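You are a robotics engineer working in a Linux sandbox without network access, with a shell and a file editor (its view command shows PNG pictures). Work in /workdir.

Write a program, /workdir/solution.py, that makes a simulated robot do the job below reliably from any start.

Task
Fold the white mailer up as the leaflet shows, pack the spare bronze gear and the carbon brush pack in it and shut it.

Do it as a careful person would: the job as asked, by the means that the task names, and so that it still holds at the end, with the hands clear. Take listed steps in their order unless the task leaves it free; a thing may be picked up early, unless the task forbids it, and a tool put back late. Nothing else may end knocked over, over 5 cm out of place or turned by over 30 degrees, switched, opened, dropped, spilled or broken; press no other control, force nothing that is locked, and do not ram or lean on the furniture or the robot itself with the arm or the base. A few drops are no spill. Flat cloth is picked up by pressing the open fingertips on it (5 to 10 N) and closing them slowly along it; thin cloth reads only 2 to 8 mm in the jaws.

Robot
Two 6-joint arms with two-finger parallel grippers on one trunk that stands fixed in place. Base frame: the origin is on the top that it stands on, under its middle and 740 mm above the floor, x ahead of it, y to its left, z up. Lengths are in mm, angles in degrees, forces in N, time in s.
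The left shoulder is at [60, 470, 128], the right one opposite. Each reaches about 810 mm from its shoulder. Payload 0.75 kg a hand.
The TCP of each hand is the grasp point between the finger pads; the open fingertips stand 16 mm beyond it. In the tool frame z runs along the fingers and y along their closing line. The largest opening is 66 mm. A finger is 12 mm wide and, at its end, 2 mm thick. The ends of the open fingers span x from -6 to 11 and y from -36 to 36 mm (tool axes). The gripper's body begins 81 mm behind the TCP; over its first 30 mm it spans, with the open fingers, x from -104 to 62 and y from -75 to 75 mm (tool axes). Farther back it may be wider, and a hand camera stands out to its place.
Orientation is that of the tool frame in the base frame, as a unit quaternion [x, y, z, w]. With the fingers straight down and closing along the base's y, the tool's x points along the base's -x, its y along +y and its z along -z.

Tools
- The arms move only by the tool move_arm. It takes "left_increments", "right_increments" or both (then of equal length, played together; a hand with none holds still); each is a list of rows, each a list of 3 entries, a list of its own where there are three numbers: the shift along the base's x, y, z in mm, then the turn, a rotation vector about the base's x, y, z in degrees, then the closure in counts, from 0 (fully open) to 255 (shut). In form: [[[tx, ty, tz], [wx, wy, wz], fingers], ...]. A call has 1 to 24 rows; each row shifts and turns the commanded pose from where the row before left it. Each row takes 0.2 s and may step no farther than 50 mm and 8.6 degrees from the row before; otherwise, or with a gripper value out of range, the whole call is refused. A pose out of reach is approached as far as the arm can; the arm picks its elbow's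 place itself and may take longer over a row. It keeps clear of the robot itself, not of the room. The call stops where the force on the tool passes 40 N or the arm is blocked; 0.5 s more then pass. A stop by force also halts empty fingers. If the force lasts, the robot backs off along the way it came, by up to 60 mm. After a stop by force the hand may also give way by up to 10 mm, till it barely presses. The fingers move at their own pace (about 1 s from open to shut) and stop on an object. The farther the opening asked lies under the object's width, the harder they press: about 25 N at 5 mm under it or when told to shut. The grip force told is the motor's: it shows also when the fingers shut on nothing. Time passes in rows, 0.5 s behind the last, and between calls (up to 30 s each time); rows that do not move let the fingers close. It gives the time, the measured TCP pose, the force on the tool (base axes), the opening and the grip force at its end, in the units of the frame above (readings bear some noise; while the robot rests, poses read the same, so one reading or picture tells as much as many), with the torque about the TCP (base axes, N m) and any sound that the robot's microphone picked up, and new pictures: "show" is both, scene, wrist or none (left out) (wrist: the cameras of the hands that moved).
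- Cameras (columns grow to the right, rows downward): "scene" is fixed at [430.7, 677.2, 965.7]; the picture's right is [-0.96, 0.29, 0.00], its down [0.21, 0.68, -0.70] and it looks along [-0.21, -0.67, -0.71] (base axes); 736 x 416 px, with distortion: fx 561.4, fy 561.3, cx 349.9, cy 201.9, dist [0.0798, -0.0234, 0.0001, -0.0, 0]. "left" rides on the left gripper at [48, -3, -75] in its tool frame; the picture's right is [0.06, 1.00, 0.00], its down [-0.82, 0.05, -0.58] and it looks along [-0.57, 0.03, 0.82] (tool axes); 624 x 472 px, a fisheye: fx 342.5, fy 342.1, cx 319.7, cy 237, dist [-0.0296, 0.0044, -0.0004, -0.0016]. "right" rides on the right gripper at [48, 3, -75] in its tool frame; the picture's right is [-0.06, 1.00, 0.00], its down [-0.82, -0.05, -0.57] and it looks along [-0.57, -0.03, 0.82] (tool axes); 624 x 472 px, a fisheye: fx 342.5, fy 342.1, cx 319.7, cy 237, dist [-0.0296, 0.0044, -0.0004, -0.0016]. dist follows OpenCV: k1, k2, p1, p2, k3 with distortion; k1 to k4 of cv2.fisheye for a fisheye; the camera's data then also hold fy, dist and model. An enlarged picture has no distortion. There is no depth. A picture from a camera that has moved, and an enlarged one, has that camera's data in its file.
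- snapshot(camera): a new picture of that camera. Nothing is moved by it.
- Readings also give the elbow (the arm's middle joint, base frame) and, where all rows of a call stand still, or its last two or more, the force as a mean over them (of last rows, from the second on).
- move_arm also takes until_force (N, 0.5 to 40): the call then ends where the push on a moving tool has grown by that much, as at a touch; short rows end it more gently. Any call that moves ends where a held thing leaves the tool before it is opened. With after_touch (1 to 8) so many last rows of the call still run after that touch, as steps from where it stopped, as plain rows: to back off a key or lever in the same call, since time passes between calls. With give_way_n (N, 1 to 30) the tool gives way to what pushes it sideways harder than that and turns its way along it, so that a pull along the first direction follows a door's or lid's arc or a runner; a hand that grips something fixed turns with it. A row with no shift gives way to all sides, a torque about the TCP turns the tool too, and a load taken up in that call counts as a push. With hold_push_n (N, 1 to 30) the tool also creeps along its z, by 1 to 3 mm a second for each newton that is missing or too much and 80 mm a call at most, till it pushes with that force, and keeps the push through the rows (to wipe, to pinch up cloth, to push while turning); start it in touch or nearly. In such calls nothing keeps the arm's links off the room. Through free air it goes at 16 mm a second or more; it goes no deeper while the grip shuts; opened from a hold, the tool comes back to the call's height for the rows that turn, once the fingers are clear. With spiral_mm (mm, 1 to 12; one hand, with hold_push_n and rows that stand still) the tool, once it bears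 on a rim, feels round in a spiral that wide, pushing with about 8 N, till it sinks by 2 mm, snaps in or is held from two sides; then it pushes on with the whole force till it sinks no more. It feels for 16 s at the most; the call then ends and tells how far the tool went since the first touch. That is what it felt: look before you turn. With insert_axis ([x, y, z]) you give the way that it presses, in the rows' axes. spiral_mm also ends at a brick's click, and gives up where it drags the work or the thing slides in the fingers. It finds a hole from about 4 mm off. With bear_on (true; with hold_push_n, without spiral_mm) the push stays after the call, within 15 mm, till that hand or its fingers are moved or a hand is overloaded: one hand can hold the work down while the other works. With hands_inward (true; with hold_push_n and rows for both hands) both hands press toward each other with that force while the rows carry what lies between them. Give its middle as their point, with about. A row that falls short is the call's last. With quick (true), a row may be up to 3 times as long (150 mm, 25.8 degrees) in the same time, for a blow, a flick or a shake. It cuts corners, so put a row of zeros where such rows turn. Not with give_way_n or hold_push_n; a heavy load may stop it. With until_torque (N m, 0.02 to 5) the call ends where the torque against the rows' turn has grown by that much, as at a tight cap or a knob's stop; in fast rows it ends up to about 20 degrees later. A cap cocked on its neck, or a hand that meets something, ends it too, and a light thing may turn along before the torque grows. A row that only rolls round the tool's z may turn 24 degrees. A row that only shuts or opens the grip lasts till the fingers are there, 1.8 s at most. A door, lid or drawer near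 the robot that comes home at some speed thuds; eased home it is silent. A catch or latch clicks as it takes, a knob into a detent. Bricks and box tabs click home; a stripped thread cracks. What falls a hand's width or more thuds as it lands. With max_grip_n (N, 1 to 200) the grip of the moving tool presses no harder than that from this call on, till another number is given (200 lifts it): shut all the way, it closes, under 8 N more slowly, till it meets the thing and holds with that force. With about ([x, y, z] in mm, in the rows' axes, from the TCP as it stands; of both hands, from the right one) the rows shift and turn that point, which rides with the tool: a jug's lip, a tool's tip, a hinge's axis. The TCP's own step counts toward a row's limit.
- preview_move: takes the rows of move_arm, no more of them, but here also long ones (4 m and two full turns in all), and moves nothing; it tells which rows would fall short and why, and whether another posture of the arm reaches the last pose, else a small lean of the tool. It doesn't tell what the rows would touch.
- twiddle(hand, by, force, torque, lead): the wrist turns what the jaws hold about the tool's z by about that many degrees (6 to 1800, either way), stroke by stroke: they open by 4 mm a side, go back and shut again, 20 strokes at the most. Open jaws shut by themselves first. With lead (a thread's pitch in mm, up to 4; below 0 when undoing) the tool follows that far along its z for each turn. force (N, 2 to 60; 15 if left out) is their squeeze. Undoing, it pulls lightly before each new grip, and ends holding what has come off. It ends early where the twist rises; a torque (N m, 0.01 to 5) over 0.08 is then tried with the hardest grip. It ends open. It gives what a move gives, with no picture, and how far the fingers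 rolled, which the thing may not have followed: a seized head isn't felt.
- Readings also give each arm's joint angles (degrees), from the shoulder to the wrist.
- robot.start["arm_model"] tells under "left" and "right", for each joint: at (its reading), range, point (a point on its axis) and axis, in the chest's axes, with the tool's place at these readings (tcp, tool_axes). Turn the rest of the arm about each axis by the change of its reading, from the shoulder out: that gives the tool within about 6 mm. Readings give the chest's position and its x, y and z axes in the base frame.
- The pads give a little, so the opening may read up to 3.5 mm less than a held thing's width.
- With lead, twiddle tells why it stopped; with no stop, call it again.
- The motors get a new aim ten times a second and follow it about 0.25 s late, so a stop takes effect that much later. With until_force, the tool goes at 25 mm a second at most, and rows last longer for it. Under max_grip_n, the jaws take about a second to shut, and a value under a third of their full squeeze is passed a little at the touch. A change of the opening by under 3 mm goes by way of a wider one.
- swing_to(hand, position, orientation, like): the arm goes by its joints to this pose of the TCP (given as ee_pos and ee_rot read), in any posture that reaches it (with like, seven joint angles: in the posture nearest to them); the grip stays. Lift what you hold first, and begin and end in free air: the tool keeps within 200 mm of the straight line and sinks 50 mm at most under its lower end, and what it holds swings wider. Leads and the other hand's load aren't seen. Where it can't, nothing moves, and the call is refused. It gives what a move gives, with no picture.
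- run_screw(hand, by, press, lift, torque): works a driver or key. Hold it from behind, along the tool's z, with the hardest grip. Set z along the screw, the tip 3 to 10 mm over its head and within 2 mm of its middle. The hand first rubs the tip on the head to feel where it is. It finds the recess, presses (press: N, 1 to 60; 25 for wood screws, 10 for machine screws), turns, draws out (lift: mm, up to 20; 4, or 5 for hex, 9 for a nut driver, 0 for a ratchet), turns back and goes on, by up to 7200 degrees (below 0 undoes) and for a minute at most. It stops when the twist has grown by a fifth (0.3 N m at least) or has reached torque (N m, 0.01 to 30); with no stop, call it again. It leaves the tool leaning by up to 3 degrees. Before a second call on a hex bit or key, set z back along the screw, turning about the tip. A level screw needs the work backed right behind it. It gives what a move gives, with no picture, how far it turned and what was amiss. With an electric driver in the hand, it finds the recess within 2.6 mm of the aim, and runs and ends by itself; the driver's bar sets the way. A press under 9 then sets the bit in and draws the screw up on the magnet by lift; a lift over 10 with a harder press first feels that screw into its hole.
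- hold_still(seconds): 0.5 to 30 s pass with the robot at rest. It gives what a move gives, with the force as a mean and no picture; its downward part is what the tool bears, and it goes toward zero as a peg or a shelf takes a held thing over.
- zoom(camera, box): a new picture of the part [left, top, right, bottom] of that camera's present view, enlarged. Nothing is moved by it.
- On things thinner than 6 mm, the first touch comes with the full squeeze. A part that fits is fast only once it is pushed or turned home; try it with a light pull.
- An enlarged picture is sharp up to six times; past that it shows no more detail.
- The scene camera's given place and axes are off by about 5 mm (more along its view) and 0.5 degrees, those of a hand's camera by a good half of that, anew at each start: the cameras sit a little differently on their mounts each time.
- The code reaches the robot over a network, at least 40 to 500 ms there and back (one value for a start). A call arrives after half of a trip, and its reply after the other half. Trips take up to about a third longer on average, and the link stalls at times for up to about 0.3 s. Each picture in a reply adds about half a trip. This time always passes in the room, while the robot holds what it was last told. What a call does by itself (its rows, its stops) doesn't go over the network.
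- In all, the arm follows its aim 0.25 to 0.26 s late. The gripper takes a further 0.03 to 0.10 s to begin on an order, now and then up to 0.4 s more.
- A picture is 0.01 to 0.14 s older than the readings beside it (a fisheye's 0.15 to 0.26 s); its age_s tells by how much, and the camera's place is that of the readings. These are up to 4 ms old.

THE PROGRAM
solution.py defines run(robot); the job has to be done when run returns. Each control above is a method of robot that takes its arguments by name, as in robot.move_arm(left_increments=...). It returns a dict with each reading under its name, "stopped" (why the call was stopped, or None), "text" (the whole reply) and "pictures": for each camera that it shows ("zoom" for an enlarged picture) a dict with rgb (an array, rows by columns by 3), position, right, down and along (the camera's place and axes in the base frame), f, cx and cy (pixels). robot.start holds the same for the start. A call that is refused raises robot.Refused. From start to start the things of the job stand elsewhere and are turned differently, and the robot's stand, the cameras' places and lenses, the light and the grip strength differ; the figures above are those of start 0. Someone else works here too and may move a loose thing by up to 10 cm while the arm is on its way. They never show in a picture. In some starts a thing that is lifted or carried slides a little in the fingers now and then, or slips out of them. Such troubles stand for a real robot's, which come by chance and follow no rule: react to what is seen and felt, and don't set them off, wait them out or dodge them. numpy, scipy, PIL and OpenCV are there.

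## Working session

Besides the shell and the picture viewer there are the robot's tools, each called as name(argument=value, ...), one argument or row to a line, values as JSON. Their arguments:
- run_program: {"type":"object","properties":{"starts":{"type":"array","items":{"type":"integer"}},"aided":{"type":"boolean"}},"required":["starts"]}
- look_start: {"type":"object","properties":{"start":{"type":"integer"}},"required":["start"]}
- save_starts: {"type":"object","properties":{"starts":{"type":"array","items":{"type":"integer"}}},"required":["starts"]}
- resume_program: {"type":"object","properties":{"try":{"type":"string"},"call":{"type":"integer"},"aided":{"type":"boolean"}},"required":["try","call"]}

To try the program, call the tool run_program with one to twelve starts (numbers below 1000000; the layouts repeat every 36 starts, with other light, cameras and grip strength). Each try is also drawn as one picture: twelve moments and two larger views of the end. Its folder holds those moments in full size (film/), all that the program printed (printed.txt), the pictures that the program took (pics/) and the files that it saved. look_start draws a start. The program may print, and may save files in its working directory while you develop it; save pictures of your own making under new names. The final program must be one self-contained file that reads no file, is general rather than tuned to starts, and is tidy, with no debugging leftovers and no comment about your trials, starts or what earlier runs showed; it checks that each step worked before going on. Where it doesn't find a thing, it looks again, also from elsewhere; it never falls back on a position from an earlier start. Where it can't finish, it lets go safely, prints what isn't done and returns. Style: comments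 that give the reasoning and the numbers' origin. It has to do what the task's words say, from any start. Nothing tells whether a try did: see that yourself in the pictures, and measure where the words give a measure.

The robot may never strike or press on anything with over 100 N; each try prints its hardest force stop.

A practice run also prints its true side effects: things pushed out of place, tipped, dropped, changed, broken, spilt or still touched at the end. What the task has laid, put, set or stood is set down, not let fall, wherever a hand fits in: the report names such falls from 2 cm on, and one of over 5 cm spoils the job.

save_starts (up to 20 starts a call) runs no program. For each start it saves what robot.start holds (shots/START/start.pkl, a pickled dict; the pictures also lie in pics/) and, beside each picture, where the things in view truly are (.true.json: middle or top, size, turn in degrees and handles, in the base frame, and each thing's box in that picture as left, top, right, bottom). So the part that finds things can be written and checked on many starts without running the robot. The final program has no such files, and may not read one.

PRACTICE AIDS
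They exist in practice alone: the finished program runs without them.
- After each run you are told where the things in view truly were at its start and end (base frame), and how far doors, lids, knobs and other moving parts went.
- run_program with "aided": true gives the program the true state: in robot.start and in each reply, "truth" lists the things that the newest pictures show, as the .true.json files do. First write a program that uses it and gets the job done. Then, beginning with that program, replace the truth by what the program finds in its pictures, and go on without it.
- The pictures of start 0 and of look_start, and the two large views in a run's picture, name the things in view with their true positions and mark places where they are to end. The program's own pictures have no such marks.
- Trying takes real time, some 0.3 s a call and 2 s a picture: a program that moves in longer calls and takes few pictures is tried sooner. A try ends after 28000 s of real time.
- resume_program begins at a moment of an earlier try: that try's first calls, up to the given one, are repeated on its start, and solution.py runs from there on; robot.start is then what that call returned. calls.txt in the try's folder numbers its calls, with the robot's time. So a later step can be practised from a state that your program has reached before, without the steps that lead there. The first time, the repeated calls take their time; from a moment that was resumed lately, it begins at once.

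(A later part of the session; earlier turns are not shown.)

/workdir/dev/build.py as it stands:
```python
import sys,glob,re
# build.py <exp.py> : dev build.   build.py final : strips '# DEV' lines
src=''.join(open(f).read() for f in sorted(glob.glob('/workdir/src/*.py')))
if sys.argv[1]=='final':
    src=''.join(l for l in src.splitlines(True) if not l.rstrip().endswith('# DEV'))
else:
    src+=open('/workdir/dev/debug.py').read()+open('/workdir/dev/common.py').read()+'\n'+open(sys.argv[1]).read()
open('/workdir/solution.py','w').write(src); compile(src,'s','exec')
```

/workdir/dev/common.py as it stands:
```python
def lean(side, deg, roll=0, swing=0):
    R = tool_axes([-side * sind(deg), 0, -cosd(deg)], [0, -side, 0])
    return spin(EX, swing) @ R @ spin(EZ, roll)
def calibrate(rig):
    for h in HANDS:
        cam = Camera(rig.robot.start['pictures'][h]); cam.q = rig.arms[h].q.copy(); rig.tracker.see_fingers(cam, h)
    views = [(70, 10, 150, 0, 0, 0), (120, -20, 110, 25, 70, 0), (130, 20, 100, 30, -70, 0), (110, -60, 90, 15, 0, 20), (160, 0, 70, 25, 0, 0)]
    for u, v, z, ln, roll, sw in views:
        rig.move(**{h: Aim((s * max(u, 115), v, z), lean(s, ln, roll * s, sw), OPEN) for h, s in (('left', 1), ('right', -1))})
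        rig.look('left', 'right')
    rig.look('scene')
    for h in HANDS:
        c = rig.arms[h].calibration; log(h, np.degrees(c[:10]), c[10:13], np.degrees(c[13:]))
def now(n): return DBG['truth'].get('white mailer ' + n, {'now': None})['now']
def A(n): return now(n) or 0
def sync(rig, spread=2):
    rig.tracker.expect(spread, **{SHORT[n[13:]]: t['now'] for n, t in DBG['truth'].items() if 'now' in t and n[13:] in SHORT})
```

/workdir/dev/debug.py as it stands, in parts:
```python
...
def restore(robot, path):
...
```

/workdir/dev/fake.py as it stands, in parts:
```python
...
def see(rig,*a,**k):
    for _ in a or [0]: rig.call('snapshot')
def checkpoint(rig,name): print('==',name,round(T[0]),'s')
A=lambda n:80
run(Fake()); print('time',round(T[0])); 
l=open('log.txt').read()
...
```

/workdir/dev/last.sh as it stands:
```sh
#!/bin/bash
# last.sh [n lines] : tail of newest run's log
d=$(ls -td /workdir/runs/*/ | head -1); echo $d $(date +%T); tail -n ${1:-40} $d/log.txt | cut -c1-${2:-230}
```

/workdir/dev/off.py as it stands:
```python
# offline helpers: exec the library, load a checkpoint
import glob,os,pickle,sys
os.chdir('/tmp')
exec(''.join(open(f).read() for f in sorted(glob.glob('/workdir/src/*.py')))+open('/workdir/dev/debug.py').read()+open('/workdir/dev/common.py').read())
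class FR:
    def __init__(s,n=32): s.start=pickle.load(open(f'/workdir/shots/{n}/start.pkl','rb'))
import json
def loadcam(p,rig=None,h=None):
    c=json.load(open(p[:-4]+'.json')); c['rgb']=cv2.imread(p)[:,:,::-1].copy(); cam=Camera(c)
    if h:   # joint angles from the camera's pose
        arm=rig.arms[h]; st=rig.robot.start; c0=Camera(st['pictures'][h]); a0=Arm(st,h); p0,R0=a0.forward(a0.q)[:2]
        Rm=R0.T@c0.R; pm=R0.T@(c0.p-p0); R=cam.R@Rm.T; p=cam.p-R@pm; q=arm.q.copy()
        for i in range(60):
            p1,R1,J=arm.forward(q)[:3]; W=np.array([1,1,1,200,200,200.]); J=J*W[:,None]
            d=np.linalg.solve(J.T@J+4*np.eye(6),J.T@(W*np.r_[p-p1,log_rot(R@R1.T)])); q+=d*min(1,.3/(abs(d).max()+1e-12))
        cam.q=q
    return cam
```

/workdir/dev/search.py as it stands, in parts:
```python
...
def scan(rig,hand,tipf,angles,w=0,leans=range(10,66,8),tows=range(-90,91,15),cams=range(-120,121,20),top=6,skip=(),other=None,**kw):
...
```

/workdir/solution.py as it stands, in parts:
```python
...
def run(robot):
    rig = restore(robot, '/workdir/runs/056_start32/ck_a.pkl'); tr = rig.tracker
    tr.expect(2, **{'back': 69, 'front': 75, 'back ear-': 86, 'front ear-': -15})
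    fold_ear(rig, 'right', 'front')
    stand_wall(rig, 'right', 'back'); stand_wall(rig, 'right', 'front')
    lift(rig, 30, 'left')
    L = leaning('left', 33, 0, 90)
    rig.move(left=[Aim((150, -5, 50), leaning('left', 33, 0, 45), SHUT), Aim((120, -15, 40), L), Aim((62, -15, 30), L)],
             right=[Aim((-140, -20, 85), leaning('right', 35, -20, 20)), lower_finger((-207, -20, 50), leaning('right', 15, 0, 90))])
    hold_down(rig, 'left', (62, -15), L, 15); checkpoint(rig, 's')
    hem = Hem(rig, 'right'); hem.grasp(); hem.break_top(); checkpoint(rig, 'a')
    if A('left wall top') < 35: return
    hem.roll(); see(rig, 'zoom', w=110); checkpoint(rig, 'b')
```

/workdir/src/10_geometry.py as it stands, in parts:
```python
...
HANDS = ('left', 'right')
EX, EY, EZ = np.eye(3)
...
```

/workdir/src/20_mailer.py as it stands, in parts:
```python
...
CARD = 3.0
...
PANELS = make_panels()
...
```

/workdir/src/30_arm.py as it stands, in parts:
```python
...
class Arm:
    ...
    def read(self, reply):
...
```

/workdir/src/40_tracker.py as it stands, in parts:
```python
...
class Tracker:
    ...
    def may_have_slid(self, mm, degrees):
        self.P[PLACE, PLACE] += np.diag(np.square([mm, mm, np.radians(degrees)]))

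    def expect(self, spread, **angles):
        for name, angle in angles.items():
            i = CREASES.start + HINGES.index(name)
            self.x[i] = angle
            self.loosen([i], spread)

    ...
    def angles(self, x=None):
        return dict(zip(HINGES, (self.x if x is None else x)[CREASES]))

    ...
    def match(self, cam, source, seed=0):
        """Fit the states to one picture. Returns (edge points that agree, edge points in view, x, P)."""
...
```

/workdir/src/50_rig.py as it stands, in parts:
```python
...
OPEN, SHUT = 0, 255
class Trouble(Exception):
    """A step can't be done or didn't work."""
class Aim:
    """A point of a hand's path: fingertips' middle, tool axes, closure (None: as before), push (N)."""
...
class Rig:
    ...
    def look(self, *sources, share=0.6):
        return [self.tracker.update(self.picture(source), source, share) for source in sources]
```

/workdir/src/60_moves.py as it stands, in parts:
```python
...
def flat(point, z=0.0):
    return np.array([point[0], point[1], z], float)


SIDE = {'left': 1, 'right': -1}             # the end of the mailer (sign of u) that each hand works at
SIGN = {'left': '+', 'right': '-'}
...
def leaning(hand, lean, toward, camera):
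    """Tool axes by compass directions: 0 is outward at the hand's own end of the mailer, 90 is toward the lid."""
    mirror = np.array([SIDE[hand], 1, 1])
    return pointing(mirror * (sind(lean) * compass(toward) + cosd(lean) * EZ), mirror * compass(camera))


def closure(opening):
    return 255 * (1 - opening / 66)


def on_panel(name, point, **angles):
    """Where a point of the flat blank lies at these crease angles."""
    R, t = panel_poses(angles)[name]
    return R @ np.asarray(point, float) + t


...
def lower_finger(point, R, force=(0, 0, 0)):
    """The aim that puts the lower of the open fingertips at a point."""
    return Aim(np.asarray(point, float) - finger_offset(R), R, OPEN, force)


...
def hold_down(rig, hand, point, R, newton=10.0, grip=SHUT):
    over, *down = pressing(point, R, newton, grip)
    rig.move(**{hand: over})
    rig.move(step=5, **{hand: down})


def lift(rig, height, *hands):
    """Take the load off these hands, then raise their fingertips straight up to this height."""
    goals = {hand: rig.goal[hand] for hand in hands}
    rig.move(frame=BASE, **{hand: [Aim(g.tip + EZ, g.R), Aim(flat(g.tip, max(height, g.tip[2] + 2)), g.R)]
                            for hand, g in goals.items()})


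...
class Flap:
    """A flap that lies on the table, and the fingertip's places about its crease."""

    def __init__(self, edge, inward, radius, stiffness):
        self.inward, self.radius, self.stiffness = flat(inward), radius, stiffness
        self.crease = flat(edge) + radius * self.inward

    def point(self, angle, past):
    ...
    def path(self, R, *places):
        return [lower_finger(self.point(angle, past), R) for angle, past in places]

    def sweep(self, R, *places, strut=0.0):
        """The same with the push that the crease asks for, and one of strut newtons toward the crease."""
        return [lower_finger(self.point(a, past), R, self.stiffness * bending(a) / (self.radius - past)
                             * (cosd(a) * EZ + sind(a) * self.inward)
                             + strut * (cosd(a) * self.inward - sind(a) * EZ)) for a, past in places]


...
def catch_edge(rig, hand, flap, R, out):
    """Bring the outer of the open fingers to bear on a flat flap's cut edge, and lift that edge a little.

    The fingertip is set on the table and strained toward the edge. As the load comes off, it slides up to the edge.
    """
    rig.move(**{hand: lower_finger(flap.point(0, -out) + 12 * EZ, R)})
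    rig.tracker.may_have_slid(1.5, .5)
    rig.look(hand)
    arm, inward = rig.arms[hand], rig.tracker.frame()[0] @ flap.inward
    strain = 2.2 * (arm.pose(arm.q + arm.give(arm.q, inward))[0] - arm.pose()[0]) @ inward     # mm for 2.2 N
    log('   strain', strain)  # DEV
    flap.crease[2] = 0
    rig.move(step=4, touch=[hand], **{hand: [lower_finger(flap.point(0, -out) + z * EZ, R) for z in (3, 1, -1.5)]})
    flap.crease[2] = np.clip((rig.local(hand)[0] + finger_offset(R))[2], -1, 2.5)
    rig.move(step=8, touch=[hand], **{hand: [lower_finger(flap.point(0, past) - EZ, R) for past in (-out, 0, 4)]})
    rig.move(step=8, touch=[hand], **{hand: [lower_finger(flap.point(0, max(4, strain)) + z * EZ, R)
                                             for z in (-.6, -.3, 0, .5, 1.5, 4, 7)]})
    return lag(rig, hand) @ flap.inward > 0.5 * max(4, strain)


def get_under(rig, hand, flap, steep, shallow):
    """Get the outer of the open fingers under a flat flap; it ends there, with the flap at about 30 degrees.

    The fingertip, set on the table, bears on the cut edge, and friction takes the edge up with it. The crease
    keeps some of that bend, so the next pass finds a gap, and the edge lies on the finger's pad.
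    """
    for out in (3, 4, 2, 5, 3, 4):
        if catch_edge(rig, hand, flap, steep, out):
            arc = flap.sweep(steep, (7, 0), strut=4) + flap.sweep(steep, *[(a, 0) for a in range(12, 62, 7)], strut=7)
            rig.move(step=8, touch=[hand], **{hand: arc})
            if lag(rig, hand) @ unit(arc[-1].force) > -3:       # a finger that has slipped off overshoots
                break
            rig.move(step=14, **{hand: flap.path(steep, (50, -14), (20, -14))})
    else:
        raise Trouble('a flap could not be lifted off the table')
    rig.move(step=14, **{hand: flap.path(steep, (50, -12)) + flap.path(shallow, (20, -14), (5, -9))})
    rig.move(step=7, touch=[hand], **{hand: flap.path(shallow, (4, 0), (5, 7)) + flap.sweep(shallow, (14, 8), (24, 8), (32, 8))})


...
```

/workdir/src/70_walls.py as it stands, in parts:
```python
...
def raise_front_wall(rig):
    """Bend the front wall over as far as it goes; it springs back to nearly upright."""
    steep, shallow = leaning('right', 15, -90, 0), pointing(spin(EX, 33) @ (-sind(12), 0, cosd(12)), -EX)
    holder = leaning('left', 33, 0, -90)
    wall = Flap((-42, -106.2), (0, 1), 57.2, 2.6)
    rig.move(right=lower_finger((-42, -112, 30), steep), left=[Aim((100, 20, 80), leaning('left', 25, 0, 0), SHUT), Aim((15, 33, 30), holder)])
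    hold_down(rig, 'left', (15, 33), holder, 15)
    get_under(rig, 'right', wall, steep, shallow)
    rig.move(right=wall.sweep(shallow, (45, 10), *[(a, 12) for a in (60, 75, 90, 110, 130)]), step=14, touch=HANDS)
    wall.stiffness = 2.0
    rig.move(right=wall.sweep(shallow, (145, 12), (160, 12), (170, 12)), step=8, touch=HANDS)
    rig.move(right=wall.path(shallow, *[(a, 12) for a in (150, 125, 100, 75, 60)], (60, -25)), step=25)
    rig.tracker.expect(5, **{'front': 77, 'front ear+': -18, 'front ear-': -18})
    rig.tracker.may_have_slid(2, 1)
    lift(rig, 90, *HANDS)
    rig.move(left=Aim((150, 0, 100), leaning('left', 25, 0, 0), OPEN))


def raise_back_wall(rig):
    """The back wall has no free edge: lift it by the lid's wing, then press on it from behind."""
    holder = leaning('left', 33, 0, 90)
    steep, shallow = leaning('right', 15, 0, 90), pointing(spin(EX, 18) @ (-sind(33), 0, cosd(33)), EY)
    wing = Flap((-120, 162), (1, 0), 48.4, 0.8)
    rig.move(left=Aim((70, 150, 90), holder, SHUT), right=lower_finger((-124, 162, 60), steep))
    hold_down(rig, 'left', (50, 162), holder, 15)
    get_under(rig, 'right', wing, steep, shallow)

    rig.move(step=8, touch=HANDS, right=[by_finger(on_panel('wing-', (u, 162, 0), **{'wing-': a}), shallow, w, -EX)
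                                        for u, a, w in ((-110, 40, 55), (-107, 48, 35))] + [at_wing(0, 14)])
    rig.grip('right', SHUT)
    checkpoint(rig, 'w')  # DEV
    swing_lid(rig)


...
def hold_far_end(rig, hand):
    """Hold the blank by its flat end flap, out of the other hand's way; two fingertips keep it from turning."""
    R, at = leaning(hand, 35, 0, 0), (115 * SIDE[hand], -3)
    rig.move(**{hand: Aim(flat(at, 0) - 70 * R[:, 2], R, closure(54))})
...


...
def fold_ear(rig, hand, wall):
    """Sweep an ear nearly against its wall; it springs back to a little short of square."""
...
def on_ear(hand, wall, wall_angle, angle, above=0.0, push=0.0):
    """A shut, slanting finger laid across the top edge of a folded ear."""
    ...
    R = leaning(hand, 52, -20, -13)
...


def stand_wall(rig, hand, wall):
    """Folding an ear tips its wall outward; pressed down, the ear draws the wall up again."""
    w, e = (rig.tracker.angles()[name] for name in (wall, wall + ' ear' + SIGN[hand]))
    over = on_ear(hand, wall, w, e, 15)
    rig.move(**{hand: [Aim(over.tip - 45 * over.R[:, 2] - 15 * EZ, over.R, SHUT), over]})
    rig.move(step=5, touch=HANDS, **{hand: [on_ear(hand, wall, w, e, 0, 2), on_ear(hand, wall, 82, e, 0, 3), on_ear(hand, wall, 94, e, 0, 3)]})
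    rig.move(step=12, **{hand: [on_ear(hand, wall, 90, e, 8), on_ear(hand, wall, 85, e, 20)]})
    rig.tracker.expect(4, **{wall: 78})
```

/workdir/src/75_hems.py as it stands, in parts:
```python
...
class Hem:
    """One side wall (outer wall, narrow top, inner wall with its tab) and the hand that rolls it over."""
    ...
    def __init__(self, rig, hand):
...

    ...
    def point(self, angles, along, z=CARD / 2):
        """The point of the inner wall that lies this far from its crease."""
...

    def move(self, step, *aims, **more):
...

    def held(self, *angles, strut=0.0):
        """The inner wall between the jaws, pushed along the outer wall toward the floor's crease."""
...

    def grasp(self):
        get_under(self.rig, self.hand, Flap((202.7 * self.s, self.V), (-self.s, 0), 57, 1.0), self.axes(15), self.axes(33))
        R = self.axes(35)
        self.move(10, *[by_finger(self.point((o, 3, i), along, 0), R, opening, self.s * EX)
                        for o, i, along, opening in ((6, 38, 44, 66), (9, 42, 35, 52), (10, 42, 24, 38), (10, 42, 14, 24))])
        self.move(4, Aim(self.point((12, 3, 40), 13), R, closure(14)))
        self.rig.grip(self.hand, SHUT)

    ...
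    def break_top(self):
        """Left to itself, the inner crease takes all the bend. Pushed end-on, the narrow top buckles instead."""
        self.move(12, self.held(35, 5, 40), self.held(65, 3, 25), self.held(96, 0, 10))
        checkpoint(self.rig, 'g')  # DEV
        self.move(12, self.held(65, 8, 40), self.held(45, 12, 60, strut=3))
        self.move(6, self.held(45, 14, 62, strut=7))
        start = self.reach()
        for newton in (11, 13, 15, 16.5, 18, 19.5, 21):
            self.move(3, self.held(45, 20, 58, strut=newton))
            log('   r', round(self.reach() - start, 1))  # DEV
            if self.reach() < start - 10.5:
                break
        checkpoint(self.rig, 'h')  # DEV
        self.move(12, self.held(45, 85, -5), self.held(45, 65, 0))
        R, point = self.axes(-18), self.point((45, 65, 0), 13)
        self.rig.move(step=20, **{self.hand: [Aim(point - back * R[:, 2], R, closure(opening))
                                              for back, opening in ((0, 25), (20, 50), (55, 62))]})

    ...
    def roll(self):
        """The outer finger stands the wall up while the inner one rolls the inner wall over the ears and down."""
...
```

```bash
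cd /workdir && ls runs/060_start32/pics/*right.png | tail -7; grep match runs/060_start32/log.txt | cut -c1-200; cat > /tmp/t.py <<'E'
exec(open('/workdir/dev/off.py').read())
import copy,time
fs=sorted(glob.glob('/workdir/runs/060_start32/pics/*_right.png'))[-6:]
for f in fs[:3]:
    rig=restore(FR(32),'/workdir/runs/060_start32/ck_s.pkl'); tr=rig.tracker
    cam=loadcam(f,rig,'right'); tr.may_have_slid(1.5,.5)
    tr.expect(12,**{'inner-':14}); tr.expect(4,**{'top-':3}); tr.expect(1.5,**{'outer-':0})
    for seed in range(3):
        t0=time.time(); a,n,x,P=tr.match(cam,'right',seed); an=tr.angles(x)
        print(f[-13:],a,n,[round(an[k+'-']) for k in ('outer','top','inner')],on_panel('inner-',(-202.7,-20,0),**an),round(time.time()-t0,2))
E
python3 /tmp/t.py
```

```text
runs/060_start32/pics/172_right.png
runs/060_start32/pics/181_right.png
runs/060_start32/pics/187_right.png
runs/060_start32/pics/194_right.png
runs/060_start32/pics/200_right.png
runs/060_start32/pics/207_right.png
#133 match right 61/82 ok (219.3,5.4) y91.3 sd[1.4 1.1] front=76~1 back=81~1 fe+=-15~2 be+=-8~2 fe-=90~1 be-=85~1 w-=11~2 | 
#141 match right 42/80 BAD (219.3,7.1) y91.3 sd[2.  1.9] front=76~1 back=81~1 fe+=-15~2 be+=-8~2 fe-=89~1 be-=85~1 w-=11~2 | 
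#147 match right 45/84 BAD (218.9,7.2) y91.6 sd[2.5 2.4] front=76~1 back=81~1 fe+=-15~2 be+=-8~2 fe-=89~1 be-=85~1 w-=11~2 | 
#153 match right 37/82 BAD (218.6,7.7) y91.8 sd[2.9 2.8] front=76~1 back=81~1 fe+=-15~2 be+=-8~2 fe-=89~1 be-=85~1 w-=11~2 | 
#159 match right 41/82 BAD (218.9,7.7) y91.6 sd[3.3 3.2] front=76~1 back=81~1 fe+=-15~2 be+=-8~2 fe-=89~1 be-=85~1 w-=11~2 | 
#165 match right 42/81 BAD (218.7,7.8) y91.7 sd[3.6 3.5] front=76~1 back=81~1 fe+=-15~2 be+=-8~2 fe-=89~1 be-=85~1 w-=11~2 | 
172_right.png 62 82 [0, 2, -1] [-202.7  -20.     1.7] 0.11
172_right.png 63 82 [0, 2, -1] [-202.7  -20.     1.7] 0.1
172_right.png 63 82 [0, 2, -1] [-202.7  -20.     1.7] 0.11
181_right.png 63 80 [0, 4, 10] [-201.3  -20.    14.9] 0.1
181_right.png 61 80 [0, 4, 10] [-201.3  -20.    15. ] 0.1
181_right.png 63 80 [0, 4, 10] [-201.3  -20.    14.9] 0.1
187_right.png 65 84 [1, 4, 15] [-200.   -20.    19.6] 0.1
187_right.png 63 84 [1, 4, 15] [-200.   -20.    19.6] 0.08
187_right.png 63 84 [1, 4, 15] [-200.   -20.    19.6] 0.07
```

```bash
cd /workdir && python3 - <<'E'
p='/workdir/src/70_walls.py'; s=open(p).read()
s=s.replace("on_ear(hand, wall, 82, e, 0, 3), on_ear(hand, wall, 94, e, 0, 3)","on_ear(hand, wall, 82, 93, 0, 3), on_ear(hand, wall, 94, 98, 0, 3)")
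s=s.replace("[on_ear(hand, wall, 90, e, 8), on_ear(hand, wall, 85, e, 20)]","[on_ear(hand, wall, 90, 98, 8), on_ear(hand, wall, 85, e, 20)]")
s=s.replace("Flap((-42, -106.2), (0, 1), 57.2, 2.6)","Flap('front', (-42, -106.2), (0, 1), 57.2, 2.6)").replace("Flap((-120, 162), (1, 0), 48.4, 0.8)","Flap('wing-', (-120, 162), (1, 0), 48.4, 0.8)")
open(p,'w').write(s)
p='/workdir/src/75_hems.py'; s=open(p).read()
s=s.replace("Flap((202.7 * self.s","Flap(self.names[2], (202.7 * self.s")
open(p,'w').write(s)
p='/workdir/src/60_moves.py'; s=open(p).read()
s=s.replace("""    def __init__(self, edge, inward, radius, stiffness):
        self.inward, self.radius, self.stiffness = flat(inward), radius, stiffness
        self.crease = flat(edge) + radius * self.inward
""","""    def __init__(self, name, edge, inward, radius, stiffness):
        self.name, self.edge, self.inward = name, flat(edge), flat(inward)
        self.radius, self.stiffness = radius, stiffness         # mm from the crease; N mm per degree
        self.crease = self.edge + radius * self.inward

    def gap(self, rig, hand):
        \"\"\"Look how high the edge stands. The creases behind the flap's own may have taken some of the bend.\"\"\"
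        parent = PANELS[self.name][0]
        for _ in range(2):
            rig.tracker.expect(12, **{self.name: 16})
            if parent != 'floor':
                rig.tracker.expect(4 if parent.startswith('top') else 1.5, **{parent: 2})
            rig.tracker.may_have_slid(1.5, .5)
            if rig.look(hand)[0]:
                return on_panel(self.name, self.edge, **rig.tracker.angles())[2]
        return 0.0
""")
s=s.replace("""    rig.move(**{hand: lower_finger(flap.point(0, -out) + 12 * EZ, R)})
    rig.tracker.may_have_slid(1.5, .5)
    rig.look(hand)
    arm,""","""    rig.move(**{hand: lower_finger(flap.point(0, -out) + 8 * EZ, R)})
    arm,""")
a=s.index("    for out in (3, 4, 2, 5, 3, 4):"); b=s.index("    rig.move(step=7, touch=[hand], **{hand: flap.path(shallow, (4, 0)")
s=s[:a]+'''    beside = lower_finger(flap.point(0, -8) + 14 * EZ, steep)
    rig.move(**{hand: beside})
    rig.tracker.may_have_slid(1.5, .5)
    rig.look(hand)
    for out in (3, 4, 2, 5, 3, 4):
        if catch_edge(rig, hand, flap, steep, out):
            arc = flap.sweep(steep, (7, 0), strut=4) + flap.sweep(steep, *[(a, 0) for a in range(12, 62, 7)], strut=7)
            rig.move(step=8, touch=[hand], **{hand: arc})
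            rig.move(step=14, **{hand: flap.path(steep, (50, -12), (25, -12)) + [beside]})
        else:
            rig.move(**{hand: beside})
        if flap.gap(rig, hand) > 8:
            break
    else:
        raise Trouble('a flap could not be lifted off the table')
    rig.move(step=14, **{hand: flap.path(shallow, (5, -9))})
'''+s[b:]
open(p,'w').write(s)
p='/workdir/dev/fake.py'; s=open(p).read()
s=s.replace("A=lambda n:80","A=lambda n:80\nFlap.gap=lambda s,r,h:20")
open(p,'w').write(s)
E
cat > dev/e24.py <<'E'
@guarded
def run(robot):
    rig = restore(robot, '/workdir/runs/060_start32/ck_s.pkl'); tr = rig.tracker
    hem = Hem(rig, 'right'); hem.grasp(); hem.break_top(); checkpoint(rig, 'a')
    if A('left wall top') < 35: return
    hem.roll(); see(rig, 'zoom', w=110); checkpoint(rig, 'b')
E
python3 dev/build.py dev/e24.py && python3 dev/fake.py
```

```text
#144  r jointstep -22
== g 26 s
== h 37 s
== a 42 s
== o 51 s
== p 53 s
== b 56 s
time 56
```

resume_program(
  try="060_start32",
  call=130,
  aided=true,
)

```text
start 32: the program ran to its end; ended at 298 s after 39 calls; force stops 0; side effects: spares box is still touched; spares box left side is still touched; spares box left inner is still touched; picture: runs/061_start32/film.png
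truly, at the start (base frame, mm): white mailer middle [247.0, 25.0, 2.0], turned 93.0 degrees; spare bronze gear middle [277.0, -340.0, 8.0], turned -72.0 degrees; white mailer inside top [243.0, 25.0, 3.0], turned 93.0 degrees; carbon brush pack middle [60.0, -215.0, 9.0], turned 138.0 degrees; white mailer front wall middle [325.0, 29.0, 2.0], turned to 0.0 degrees (shut 90.0, open 0.0); white mailer left front ear middle [329.0, -72.0, 2.0], turned to -0.0 degrees (shut 90.0, open 0.0); white mailer left outer wall middle [253.0, -87.0, 2.0], turned to -0.0 degrees (shut 90.0, open 0.0); white mailer left wall top middle [254.0, -119.0, 2.0], turned to -0.0 degrees (shut 90.0, open 0.0); white mailer back wall middle [169.0, 22.0, 2.0], turned to -0.0 degrees (shut 90.0, open 0.0); white mailer left back ear middle [176.0, -79.0, 2.0], turned to 0.0 degrees (shut 90.0, open 0.0); white mailer left inner wall middle [256.0, -151.0, 2.0], turned to -0.0 degrees (shut 90.0, open 0.0); white mailer right front ear middle [319.0, 130.0, 2.0], turned to -0.0 degrees (shut 90.0, open 0.0); white mailer right outer wall middle [242.0, 138.0, 2.0], turned to -0.0 degrees (shut 90.0, open 0.0); white mailer right back ear middle [166.0, 123.0, 2.0], turned to 0.0 degrees (shut 90.0, open 0.0); white mailer right wall top middle [240.0, 170.0, 2.0], turned to -0.0 degrees (shut 90.0, open 0.0); white mailer lid middle [93.0, 18.0, 2.0], turned to -0.0 degrees (shut 90.0, open 0.0)
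truly, at the end (base frame, mm): white mailer middle [217.0, 3.0, 2.0], turned 91.0 degrees; spare bronze gear middle [277.0, -340.0, 8.0], turned -72.0 degrees; white mailer inside top [213.0, 3.0, 3.0], turned 91.0 degrees; carbon brush pack middle [60.0, -215.0, 9.0], turned 138.0 degrees; white mailer left front ear middle [252.0, -77.0, 33.0], turned to 89.7 degrees (shut 90.0, open 0.0); white mailer left outer wall middle [218.0, -80.0, 31.0], turned to 89.8 degrees (shut 90.0, open 0.0); white mailer left inner wall middle [218.0, -73.0, 34.0], turned to 110.6 degrees (shut 90.0, open 0.0); white mailer left wall top middle [218.0, -77.0, 61.0], turned to 66.4 degrees (shut 90.0, open 0.0); white mailer right outer wall middle [216.0, 115.0, 2.0], turned to 0.2 degrees (shut 90.0, open 0.0); white mailer right front ear middle [276.0, 104.0, 27.0], turned to -14.8 degrees (shut 90.0, open 0.0); white mailer left back ear middle [184.0, -78.0, 33.0], turned to 89.4 degrees (shut 90.0, open 0.0); white mailer right wall top middle [215.0, 148.0, 2.0], turned to 0.8 degrees (shut 90.0, open 0.0); white mailer right back ear middle [158.0, 103.0, 28.0], turned to -8.0 degrees (shut 90.0, open 0.0); white mailer front wall middle [272.0, 4.0, 29.0], turned to 77.0 degrees (shut 90.0, open 0.0); white mailer back wall middle [162.0, 2.0, 30.0], turned to 78.2 degrees (shut 90.0, open 0.0); white mailer right inner wall middle [215.0, 179.0, 2.0], turned to 0.1 degrees (shut 90.0, open 0.0)
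truly, parts that move: white mailer front wall turns from 90 (shut) to 0 (open) degrees: 0 at the start, 0 to 93 on the way, 77 at the end; white mailer left front ear turns from 90 (shut) to 0 (open) degrees: -0 at the start, -15 to 172 on the way, 89.7 at the end; white mailer left outer wall turns from 90 (shut) to 0 (open) degrees: -0 at the start, -0 to 93.2 on the way, 89.8 at the end; white mailer left wall top turns from 90 (shut) to 0 (open) degrees: -0 at the start, -0.1 to 130.2 on the way, 66.4 at the end; white mailer back wall turns from 90 (shut) to 0 (open) degrees: -0 at the start, -0 to 92.9 on the way, 78.2 at the end; white mailer left back ear turns from 90 (shut) to 0 (open) degrees: 0 at the start, 0 to 105 on the way, 89.4 at the end; white mailer left inner wall turns from 90 (shut) to 0 (open) degrees: -0 at the start, -46.1 to 110.6 on the way, 110.6 at the end; white mailer right front ear turns from 90 (shut) to 0 (open) degrees: -0 at the start, -15 to -0 on the way, -14.8 at the end
```

```bash
cd /workdir && dev/last.sh 72 150 | grep -v "| $" ; ls runs/061_start32/pics | tail -3
```

```text
/workdir/runs/061_start32/ 15:44:29
#131 246s/57 R[-179.3  -20.    23.1] e[-0.5  0.   0.5] F[2 0 4] | M(218,5,2) y91 t0 front=76 fe-=88 back=80 be-=80 fe+=-15 be+=-8
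   strain 4.665845466947835
#137 253s/71 R[-170.8  -20.7   13.2] e[-4.6 -0.7 -2.5] F[-3  0 -9] | o-=2
#138 255s/75 R[-140.8  -18.3   55.2] e[ 0.7  1.7 -3.4] F[-10   4   0] | o-=11 t-=22 i-=22 w-=9
#139 258s/79 R[-179.1  -19.9   22.3] e[-0.3  0.1 -0.3] F[ 1 -1  6] | o-=0 t-=6 i-=6
#142 261s/85 R[-183.7  -20.9   24.1] e[ 0.  -0.9  0.2] F[ 7 -7 -4] | w+=-1
#143 263s/89 R[-159.7  -20.3   45.1] e[-0.1 -0.3  1. ] F[-1 -1 -8] | o-=8 t-=11 i-=11
#144 265s/93 R[-148.   -21.3   28.9] e[-1.6 -1.3 -1.7] F[ 0 -3  5] w24.0 | o-=13 t-=16 i-=15
#145 266s/96 R[-155.3  -20.7   23.8] e[-1.2 -0.7 -2.1] F[ 5 -5 -2] w14.1 | t-=14 i-=14
#146 268s/98 R[-154.2  -18.6   23.8] e[-0.2  1.4 -2.2] F[ 7 -4  0] w1.9 | M(217,5,2) y91 t0 o-=10 t-=19 i-=24
#147 270s/103 R[-74.2 -19.   78.5] e[-1.2  1.   0.1] F[-15   7   0] w1.9 | fe-=96 o-=92 t-=8 back=78 be-=97 i-=7
== checkpoint g call 147
#148 272s/106 R[-118.1  -19.    59.5] e[ 4.   1.  -0.3] F[ 0 -1  6] w1.9 | fe-=88 o-=43 t-=39 be-=86 i-=34
#149 273s/108 R[-116.9  -18.9   57.3] e[ 4.3  1.1 -2.2] F[-17   4   6] w1.9 | o-=41 t-=54 i-=25
#150 274s/109 R[-114.5  -19.    55.5] e[ 5.6  1.  -4.1] F[-22   2   9] w1.9 | o-=40 t-=74 i-=9
   r -2.7
#151 274s/111 R[-112.3  -18.9   53.6] e[ 7.8  1.1 -6. ] F[-17   0  13] w2.2 | t-=95 i-=-11
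   r -5.5
#152 275s/113 R[-111.4  -19.    53. ] e[ 8.7  1.  -6.6] F[-25   3  11] w2.6 | t-=102 i-=-16
   r -6.4
#153 276s/115 R[-110.4  -18.8   52.3] e[ 9.7  1.2 -7.3] F[-18   0  14] w2.6 | t-=108 i-=-22
   r -7.5
#154 277s/116 R[-109.8  -18.9   52.1] e[10.3  1.1 -7.5] F[-20  -1  17] w2.6 | t-=114 i-=-28
   r -8.0
#155 278s/118 R[-108.3  -18.8   51.6] e[11.8  1.2 -8. ] F[-16  -4  18] w2.6 | o-=42 t-=128 i-=-44
   r -9.1
#156 278s/120 R[-108.1  -18.8   51.5] e[12.1  1.2 -8.1] F[-24  -1  18] w2.6 | t-=130 i-=-46
   r -9.3
== checkpoint h call 156
#157 281s/125 R[-114.6  -19.1   59.9] e[ 2.9  0.9 -1.3] F[17 -6 -3] w1.9 | o-=44 t-=73 i-=-7
#158 283s/129 R[-100.   -19.5  112.8] e[ 0.5  0.5 -0.6] F[-12   5  -2] w61.4 | t-=68 i-=-15
== checkpoint a call 158
#160 288s/138 R[-97.7 -21.3  57.6] e[-0.2 -1.3  0.2] F[-9  5  1] w48.6 | o-=67 t-=94 i-=-11
#161 289s/140 R[-67.1 -22.1  56.7] e[-1.9 -2.1  0.5] F[-10   5   2] w47.7 | fe-=98 o-=84 t-=89 be-=95 i-=-6
#162 291s/143 R[-62.  -22.1  48.2] e[ 2.3 -2.1  4. ] F[-10   4   5] w42.6 | front=78 fe-=118 o-=93 t-=71 be-=105 i-=34
#163 292s/145 R[-64.8 -20.9  34. ] e[ 1.6 -0.9  2.2] F[-9  4  2] w38.1 | front=76 fe-=89 o-=88 t-=74 be-=89 i-=60
== checkpoint o call 163
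   ! stopped in row 3 (right hand): the held thing left the tool; the commanded pose is now the measured one
#165 294s/150 R[-71.3 -20.8  17.7] e[-0.1 -0.8  0.6] F[ 1 -2  6] w28.2 | o-=89 t-=71 i-=88
== checkpoint p call 165
#166 295s/152 R[-75.3 -19.4  15.7] e[2.2 0.6 2.7] F[13 -5  0] w17.9 | M(217,4,1) y90 t0 t-=69 i-=100
   ! stopped in row 1 (right hand): the held thing left the tool; the commanded pose is now the measured one
#168 297s/156 R[-79.1 -20.6  14.8] e[ 0.9 -0.6  2.8] F[-9  4  6] w11.2 | M(217,3,2) y91 t0 fe-=90 o-=90 t-=66 i-=110
== checkpoint b call 169
182_right.png
213_zoom.json
213_zoom.png
```

```bash
cd /workdir
cat >> src/70_walls.py <<'E'


def on_ears(hand, wall_angle, angle, above=0.0, push=0.0):
    """Slanting fingers laid across the top edges of both folded ears at the hand's end."""
    ear = 'back ear' + SIGN[hand]
    edge = on_panel(ear, (114 * SIDE[hand], 94.2, CARD / 2), **{'back': wall_angle, ear: angle})
    R = leaning(hand, 55, 0, 0)
    return Aim(edge * [1, 0, 1] + 17 * R[:, 2] - 11.3 * R[:, 0] + above * EZ, R, closure(min(66, 2 * edge[1] - 10)), -push * EZ)


def brace_walls(rig, hand):
    """Pressed down and drawn together, the ears pull both walls upright, and their tips hold the blank down."""
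    w = min(rig.tracker.angles()[name] for name in ('front', 'back'))
    over = on_ears(hand, w, 86, 15)
    rig.move(**{hand: [Aim(over.tip - 45 * over.R[:, 2] - 15 * EZ, over.R, over.grip), over]})
    rig.move(step=4, touch=HANDS, **{hand: [on_ears(hand, w, 86, 0, 4)] + [on_ears(hand, a, 90, 0, 6) for a in np.linspace(w, 92, 5)]
                                     + [on_ears(hand, 92, 90, 0, 12)]})
E
cat > dev/e24.py <<'E'
@guarded
def run(robot):
    rig = restore(robot, '/workdir/runs/060_start32/ck_s.pkl'); tr = rig.tracker
    lift(rig, 40, 'left')
    rig.move(left=Aim((170, 0, 80), leaning('left', 30, 0, 60)), right=Aim((-170, -10, 70), leaning('right', 25, 0, 45)))
    hold_far_end(rig, 'right')
    tr.expect(2, front=76, back=80)
    fold_ear(rig, 'left', 'back'); fold_ear(rig, 'left', 'front')
    lift(rig, 30, 'right')
    rig.move(right=[Aim((-170, -10, 70), leaning('right', 25, 0, 45), OPEN), lower_finger((-207, -20, 50), leaning('right', 15, 0, 90))],
             left=Aim((150, 0, 80), leaning('left', 25, 0, 0), OPEN))
    rig.look('left'); see(rig, 'zoom', w=110); checkpoint(rig, 'e')
    L = leaning('left', 42, 0, 0)
    rig.move(left=[Aim((110, 0, 60), L, SHUT), Aim((75, 0, 25), L)])
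    hold_down(rig, 'left', (62, 0), L, 15); checkpoint(rig, 's')
    hem = Hem(rig, 'right'); hem.grasp(); hem.break_top(); checkpoint(rig, 'a')
    lift(rig, 15, 'left'); rig.move(left=Aim((125, 0, 55), L))
    brace_walls(rig, 'left'); see(rig, 'zoom', w=110); checkpoint(rig, 'r')
    if A('left wall top') < 35: return
    hem.roll(); see(rig, 'zoom', w=110); checkpoint(rig, 'b')
E
sed -i 's/(11, 13, 15, 16.5, 18, 19.5, 21)/(11, 13, 15, 16.5, 18)/' src/75_hems.py
python3 dev/build.py dev/e24.py && python3 dev/fake.py
```

```text
== e 44 s
#148  l jointstep -21, l rail-w+ 3
#149  l rail-w+ -0
#150  l rail-w+ -1
== s 50 s
#151  l rail-w+ -1
#153  l rail-w+ -1
#154  l rail-w+ -1
#155  l rail-w+ -1
#156  l rail-w+ -1
#157  l rail-w+ -1
#158  l rail-w+ -1
#159  l rail-w+ -1
#160  l rail-w+ -1
#161  l rail-w+ -1
#162  l rail-w+ -1
#164  l rail-w+ -1, r jointstep -22, hands 16
== g 76 s
#165  l rail-w+ -1
#166  l rail-w+ -1
#167  l rail-w+ -1
#168  l rail-w+ -1
#169  l rail-w+ -1
#170  l rail-w+ -1
#171  l rail-w+ -1
== h 84 s
#172  l rail-w+ -1
#173  l rail-w+ -1
== a 89 s
#174  l rail-w+ -1
#175  l rail-w+ 6
#176  l jointstep -16
#177  l rail-w+ 4
== r 98 s
#179  l rail-w+ 4
#180  l rail-w+ 4
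#181  l rail-w+ 4
#182  l rail-w+ 4
#183  l rail-w+ 4
== o 108 s
#184  l rail-w+ 4
== p 109 s
#185  l rail-w+ 4
#186  l rail-w+ 4
== b 112 s
time 112
```

```bash
cd /workdir && cat > /tmp/t.py <<'E'
for f in ('off','clear','search'): exec(open(f'/workdir/dev/{f}.py').read())
rig=restore(FR(32),'/workdir/runs/060_start32/ck_s.pkl'); tr=rig.tracker
ang={'outer-':92,'top-':5,'inner-':10,'front ear-':90,'back ear-':90,'front ear+':86,'back ear+':86,'front':70,'back':72}
other=Hem(rig,'right').held(96,0,10)
for p in ((62,0,4),(50,0,4),(40,10,4),(55,-10,4)):
    print(p); scan(rig,'left',p,ang,top=4,leans=range(18,56,6),tows=range(-45,31,15),cams=range(-30,121,30),other=other,skip=('floor',),fscale=5)
print('second')
ang={'outer-':90,'top-':90,'inner-':90,'outer+':92,'top+':5,'inner+':10,'front ear-':90,'back ear-':90,'front ear+':90,'back ear+':90,'front':84,'back':84}
other=Hem(rig,'left').held(96,0,10)
for p in ((-30,0,4),(-20,10,4),(-35,20,4),(-10,0,4)):
    print(p); scan(rig,'right',p,ang,top=4,leans=range(12,50,6),tows=range(-90,31,15),cams=range(-30,121,30),other=other,skip=('floor',),fscale=5)
E
python3 /tmp/t.py
```

```text
(62, 0, 4)
  4 fp-fe+ lean 24 toward 0 cam -30 [ 63  14 117  22  28 -77]
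  4 fm-fe+ lean 30 toward -45 cam 120 [ 53  22 107  39  52  55]
  4 fm-be+ lean 36 toward 0 cam 30 [ 60  12 126  64  19 -53]
  3 fp-fe+ lean 24 toward -30 cam 60 [ 58  18 110  31  43   5]
(50, 0, 4)
  6 wrist-HAND lean 18 toward -45 cam 60 [ 60  23 100  22  53  15]
  5 rail-HAND lean 18 toward -30 cam 60 [ 61  21 104  21  47  16]
  5 fp-fe+ lean 18 toward -30 cam 90 [ 61  21 105  21  46  45]
  4 fp-fe+ lean 36 toward -30 cam 60 [ 53  20 113  52  43 -16]
(40, 10, 4)
  10 rail-HAND lean 18 toward -30 cam 90 [ 63  21 103  21  46  47]
  10 rail-HAND lean 24 toward -30 cam 120 [ 60  20 107  31  43  66]
  9 rail-HAND lean 18 toward -15 cam 120 [ 64  19 107  17  40  80]
  9 rail-HAND lean 18 toward -15 cam 90 [ 64  19 107  17  41  51]
(55, -10, 4)
  5 fp-fe+ lean 18 toward 15 cam 60 [ 66  17 111   4  34  33]
  5 fp-be+ lean 42 toward 0 cam 120 [ 57  14 128  92  21  -5]
  4 fm-fe+ lean 54 toward -30 cam -30 [  45   25  117   78   53 -135]
  4 fp-fe+ lean 48 toward 0 cam 30 [ 56  15 131 111  26 -98]
second
(-30, 0, 4)
  6 wrist-HAND lean 18 toward -30 cam 90 [63 25 97 18 49 48]
  6 rail-t- lean 24 toward -45 cam 90 [60 28 94 27 55 39]
  4 cam-w- lean 18 toward -15 cam 90 [ 65  23 100  15  44  51]
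  3 fm-front lean 36 toward -75 cam 90 [55 40 78 32 79 38]
(-20, 10, 4)
  4 rail-o- lean 24 toward -30 cam 90 [63 25 99 27 46 40]
  2 wrist-HAND lean 24 toward -60 cam 60 [61 32 86 25 64 14]
  2 wrist-HAND lean 24 toward -45 cam 90 [61 28 93 27 55 41]
  2 wrist-HAND lean 30 toward -75 cam 120 [59 38 79 28 75 78]
(-35, 20, 4)
  3 wrist-HAND lean 24 toward -60 cam 90 [61 29 92 26 61 43]
  3 fm-o- lean 24 toward -45 cam 120 [61 25 99 28 53 71]
  1 wrist-HAND lean 30 toward -90 cam 90 [60 39 76 24 82 51]
  1 wrist-HAND lean 30 toward -75 cam 90 [59 35 84 28 73 43]
(-10, 0, 4)
  3 rail-t- lean 24 toward -15 cam 90 [ 64  24 100  24  40  43]
  2 wrist-HAND lean 42 toward -90 cam 0 [ 57  53  55  32  97 -37]
  2 wrist-HAND lean 30 toward -60 cam 120 [58 35 83 31 67 71]
  2 fm-front lean 30 toward -60 cam 30 [ 58  36  82  31  67 -17]
```

```bash
cd /workdir && python3 - <<'E'
p='/workdir/dev/e24.py'; s=open(p).read()
s=s.replace("L = leaning('left', 42, 0, 0)","L = leaning('left', 33, 0, 90)").replace("[Aim((110, 0, 60), L, SHUT), Aim((75, 0, 25), L)]","[Aim((115, 0, 70), L, SHUT), Aim((80, 0, 32), L)]").replace("Aim((125, 0, 55), L)","[Aim((85, 0, 40), L), Aim((135, 0, 65), L)]")
open(p,'w').write(s)
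E
sed -i 's/R = leaning(hand, 55, 0, 0)/R = leaning(hand, 57, 0, 0)/' src/70_walls.py; python3 dev/build.py dev/e24.py && python3 dev/fake.py
```

```text
== e 44 s
== s 52 s
#164  r jointstep -22
== g 78 s
== h 86 s
== a 91 s
#177  l rail-w+ 5
== r 103 s
#179  l rail-w+ 5
#180  l rail-w+ 5
#181  l rail-w+ 5
#182  l rail-w+ 5
#183  l rail-w+ 5
== o 112 s
#184  l rail-w+ 5
== p 114 s
#185  l rail-w+ 5
#186  l rail-w+ 5
== b 117 s
time 117
```

resume_program(
  try="060_start32",
  call=130,
  aided=true,
)

```text
start 32: the program ran to its end; ended at 352 s after 61 calls; force stops 0; side effects: spares box left side is still touched; spares box left inner is still touched; spares box right front ear is still touched; spares box right dust is still touched; spares box right back ear is still touched; picture: runs/062_start32/film.png
truly, at the start (base frame, mm): white mailer middle [247.0, 25.0, 2.0], turned 93.0 degrees; spare bronze gear middle [277.0, -340.0, 8.0], turned -72.0 degrees; white mailer inside top [243.0, 25.0, 3.0], turned 93.0 degrees; carbon brush pack middle [60.0, -215.0, 9.0], turned 138.0 degrees; white mailer front wall middle [325.0, 29.0, 2.0], turned to 0.0 degrees (shut 90.0, open 0.0); white mailer left front ear middle [329.0, -72.0, 2.0], turned to -0.0 degrees (shut 90.0, open 0.0); white mailer left outer wall middle [253.0, -87.0, 2.0], turned to -0.0 degrees (shut 90.0, open 0.0); white mailer left wall top middle [254.0, -119.0, 2.0], turned to -0.0 degrees (shut 90.0, open 0.0); white mailer back wall middle [169.0, 22.0, 2.0], turned to -0.0 degrees (shut 90.0, open 0.0); white mailer left back ear middle [176.0, -79.0, 2.0], turned to 0.0 degrees (shut 90.0, open 0.0); white mailer left inner wall middle [256.0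, -151.0, 2.0], turned to -0.0 degrees (shut 90.0, open 0.0); white mailer right front ear middle [319.0, 130.0, 2.0], turned to -0.0 degrees (shut 90.0, open 0.0); white mailer right outer wall middle [242.0, 138.0, 2.0], turned to -0.0 degrees (shut 90.0, open 0.0); white mailer right back ear middle [166.0, 123.0, 2.0], turned to 0.0 degrees (shut 90.0, open 0.0); white mailer right wall top middle [240.0, 170.0, 2.0], turned to -0.0 degrees (shut 90.0, open 0.0); white mailer lid middle [93.0, 18.0, 2.0], turned to -0.0 degrees (shut 90.0, open 0.0)
truly, at the end (base frame, mm): white mailer middle [217.0, 14.0, 2.0], turned 90.0 degrees; spare bronze gear middle [277.0, -340.0, 8.0], turned -72.0 degrees; white mailer inside top [213.0, 14.0, 3.0], turned 90.0 degrees; carbon brush pack middle [60.0, -215.0, 9.0], turned 138.0 degrees; white mailer left front ear middle [253.0, -66.0, 34.0], turned to 89.8 degrees (shut 90.0, open 0.0); white mailer left inner wall middle [217.0, -62.0, 34.0], turned to 113.9 degrees (shut 90.0, open 0.0); white mailer left outer wall middle [217.0, -70.0, 31.0], turned to 89.9 degrees (shut 90.0, open 0.0); white mailer left wall top middle [217.0, -66.0, 61.0], turned to 63.4 degrees (shut 90.0, open 0.0); white mailer right back ear middle [184.0, 96.0, 32.0], turned to 83.6 degrees (shut 90.0, open 0.0); white mailer right front ear middle [254.0, 95.0, 34.0], turned to 86.0 degrees (shut 90.0, open 0.0); white mailer left back ear middle [184.0, -66.0, 32.0], turned to 89.4 degrees (shut 90.0, open 0.0); white mailer right outer wall middle [217.0, 126.0, 2.0], turned to 0.5 degrees (shut 90.0, open 0.0); white mailer back wall middle [163.0, 14.0, 30.0], turned to 79.5 degrees (shut 90.0, open 0.0); white mailer front wall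 middle [274.0, 14.0, 29.0], turned to 74.0 degrees (shut 90.0, open 0.0); white mailer right lid wing middle [143.0, 107.0, 104.0], turned to -9.5 degrees (shut 90.0, open 0.0); white mailer right wall top middle [218.0, 159.0, 2.0], turned to 0.8 degrees (shut 90.0, open 0.0)
truly, parts that move: white mailer front wall turns from 90 (shut) to 0 (open) degrees: 0 at the start, 0 to 76.3 on the way, 74 at the end; white mailer left front ear turns from 90 (shut) to 0 (open) degrees: -0 at the start, -0 to 99.9 on the way, 89.8 at the end; white mailer left outer wall turns from 90 (shut) to 0 (open) degrees: -0 at the start, -1.2 to 92 on the way, 89.9 at the end; white mailer left wall top turns from 90 (shut) to 0 (open) degrees: -0 at the start, -0.1 to 102 on the way, 63.4 at the end; white mailer back wall turns from 90 (shut) to 0 (open) degrees: -0 at the start, -0 to 80.1 on the way, 79.5 at the end; white mailer left back ear turns from 90 (shut) to 0 (open) degrees: 0 at the start, 0 to 95.3 on the way, 89.4 at the end; white mailer left inner wall turns from 90 (shut) to 0 (open) degrees: -0 at the start, -17.2 to 113.9 on the way, 113.9 at the end; white mailer right front ear turns from 90 (shut) to 0 (open) degrees: -0 at the start, -14.9 to 172 on the way, 86 at the end
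```

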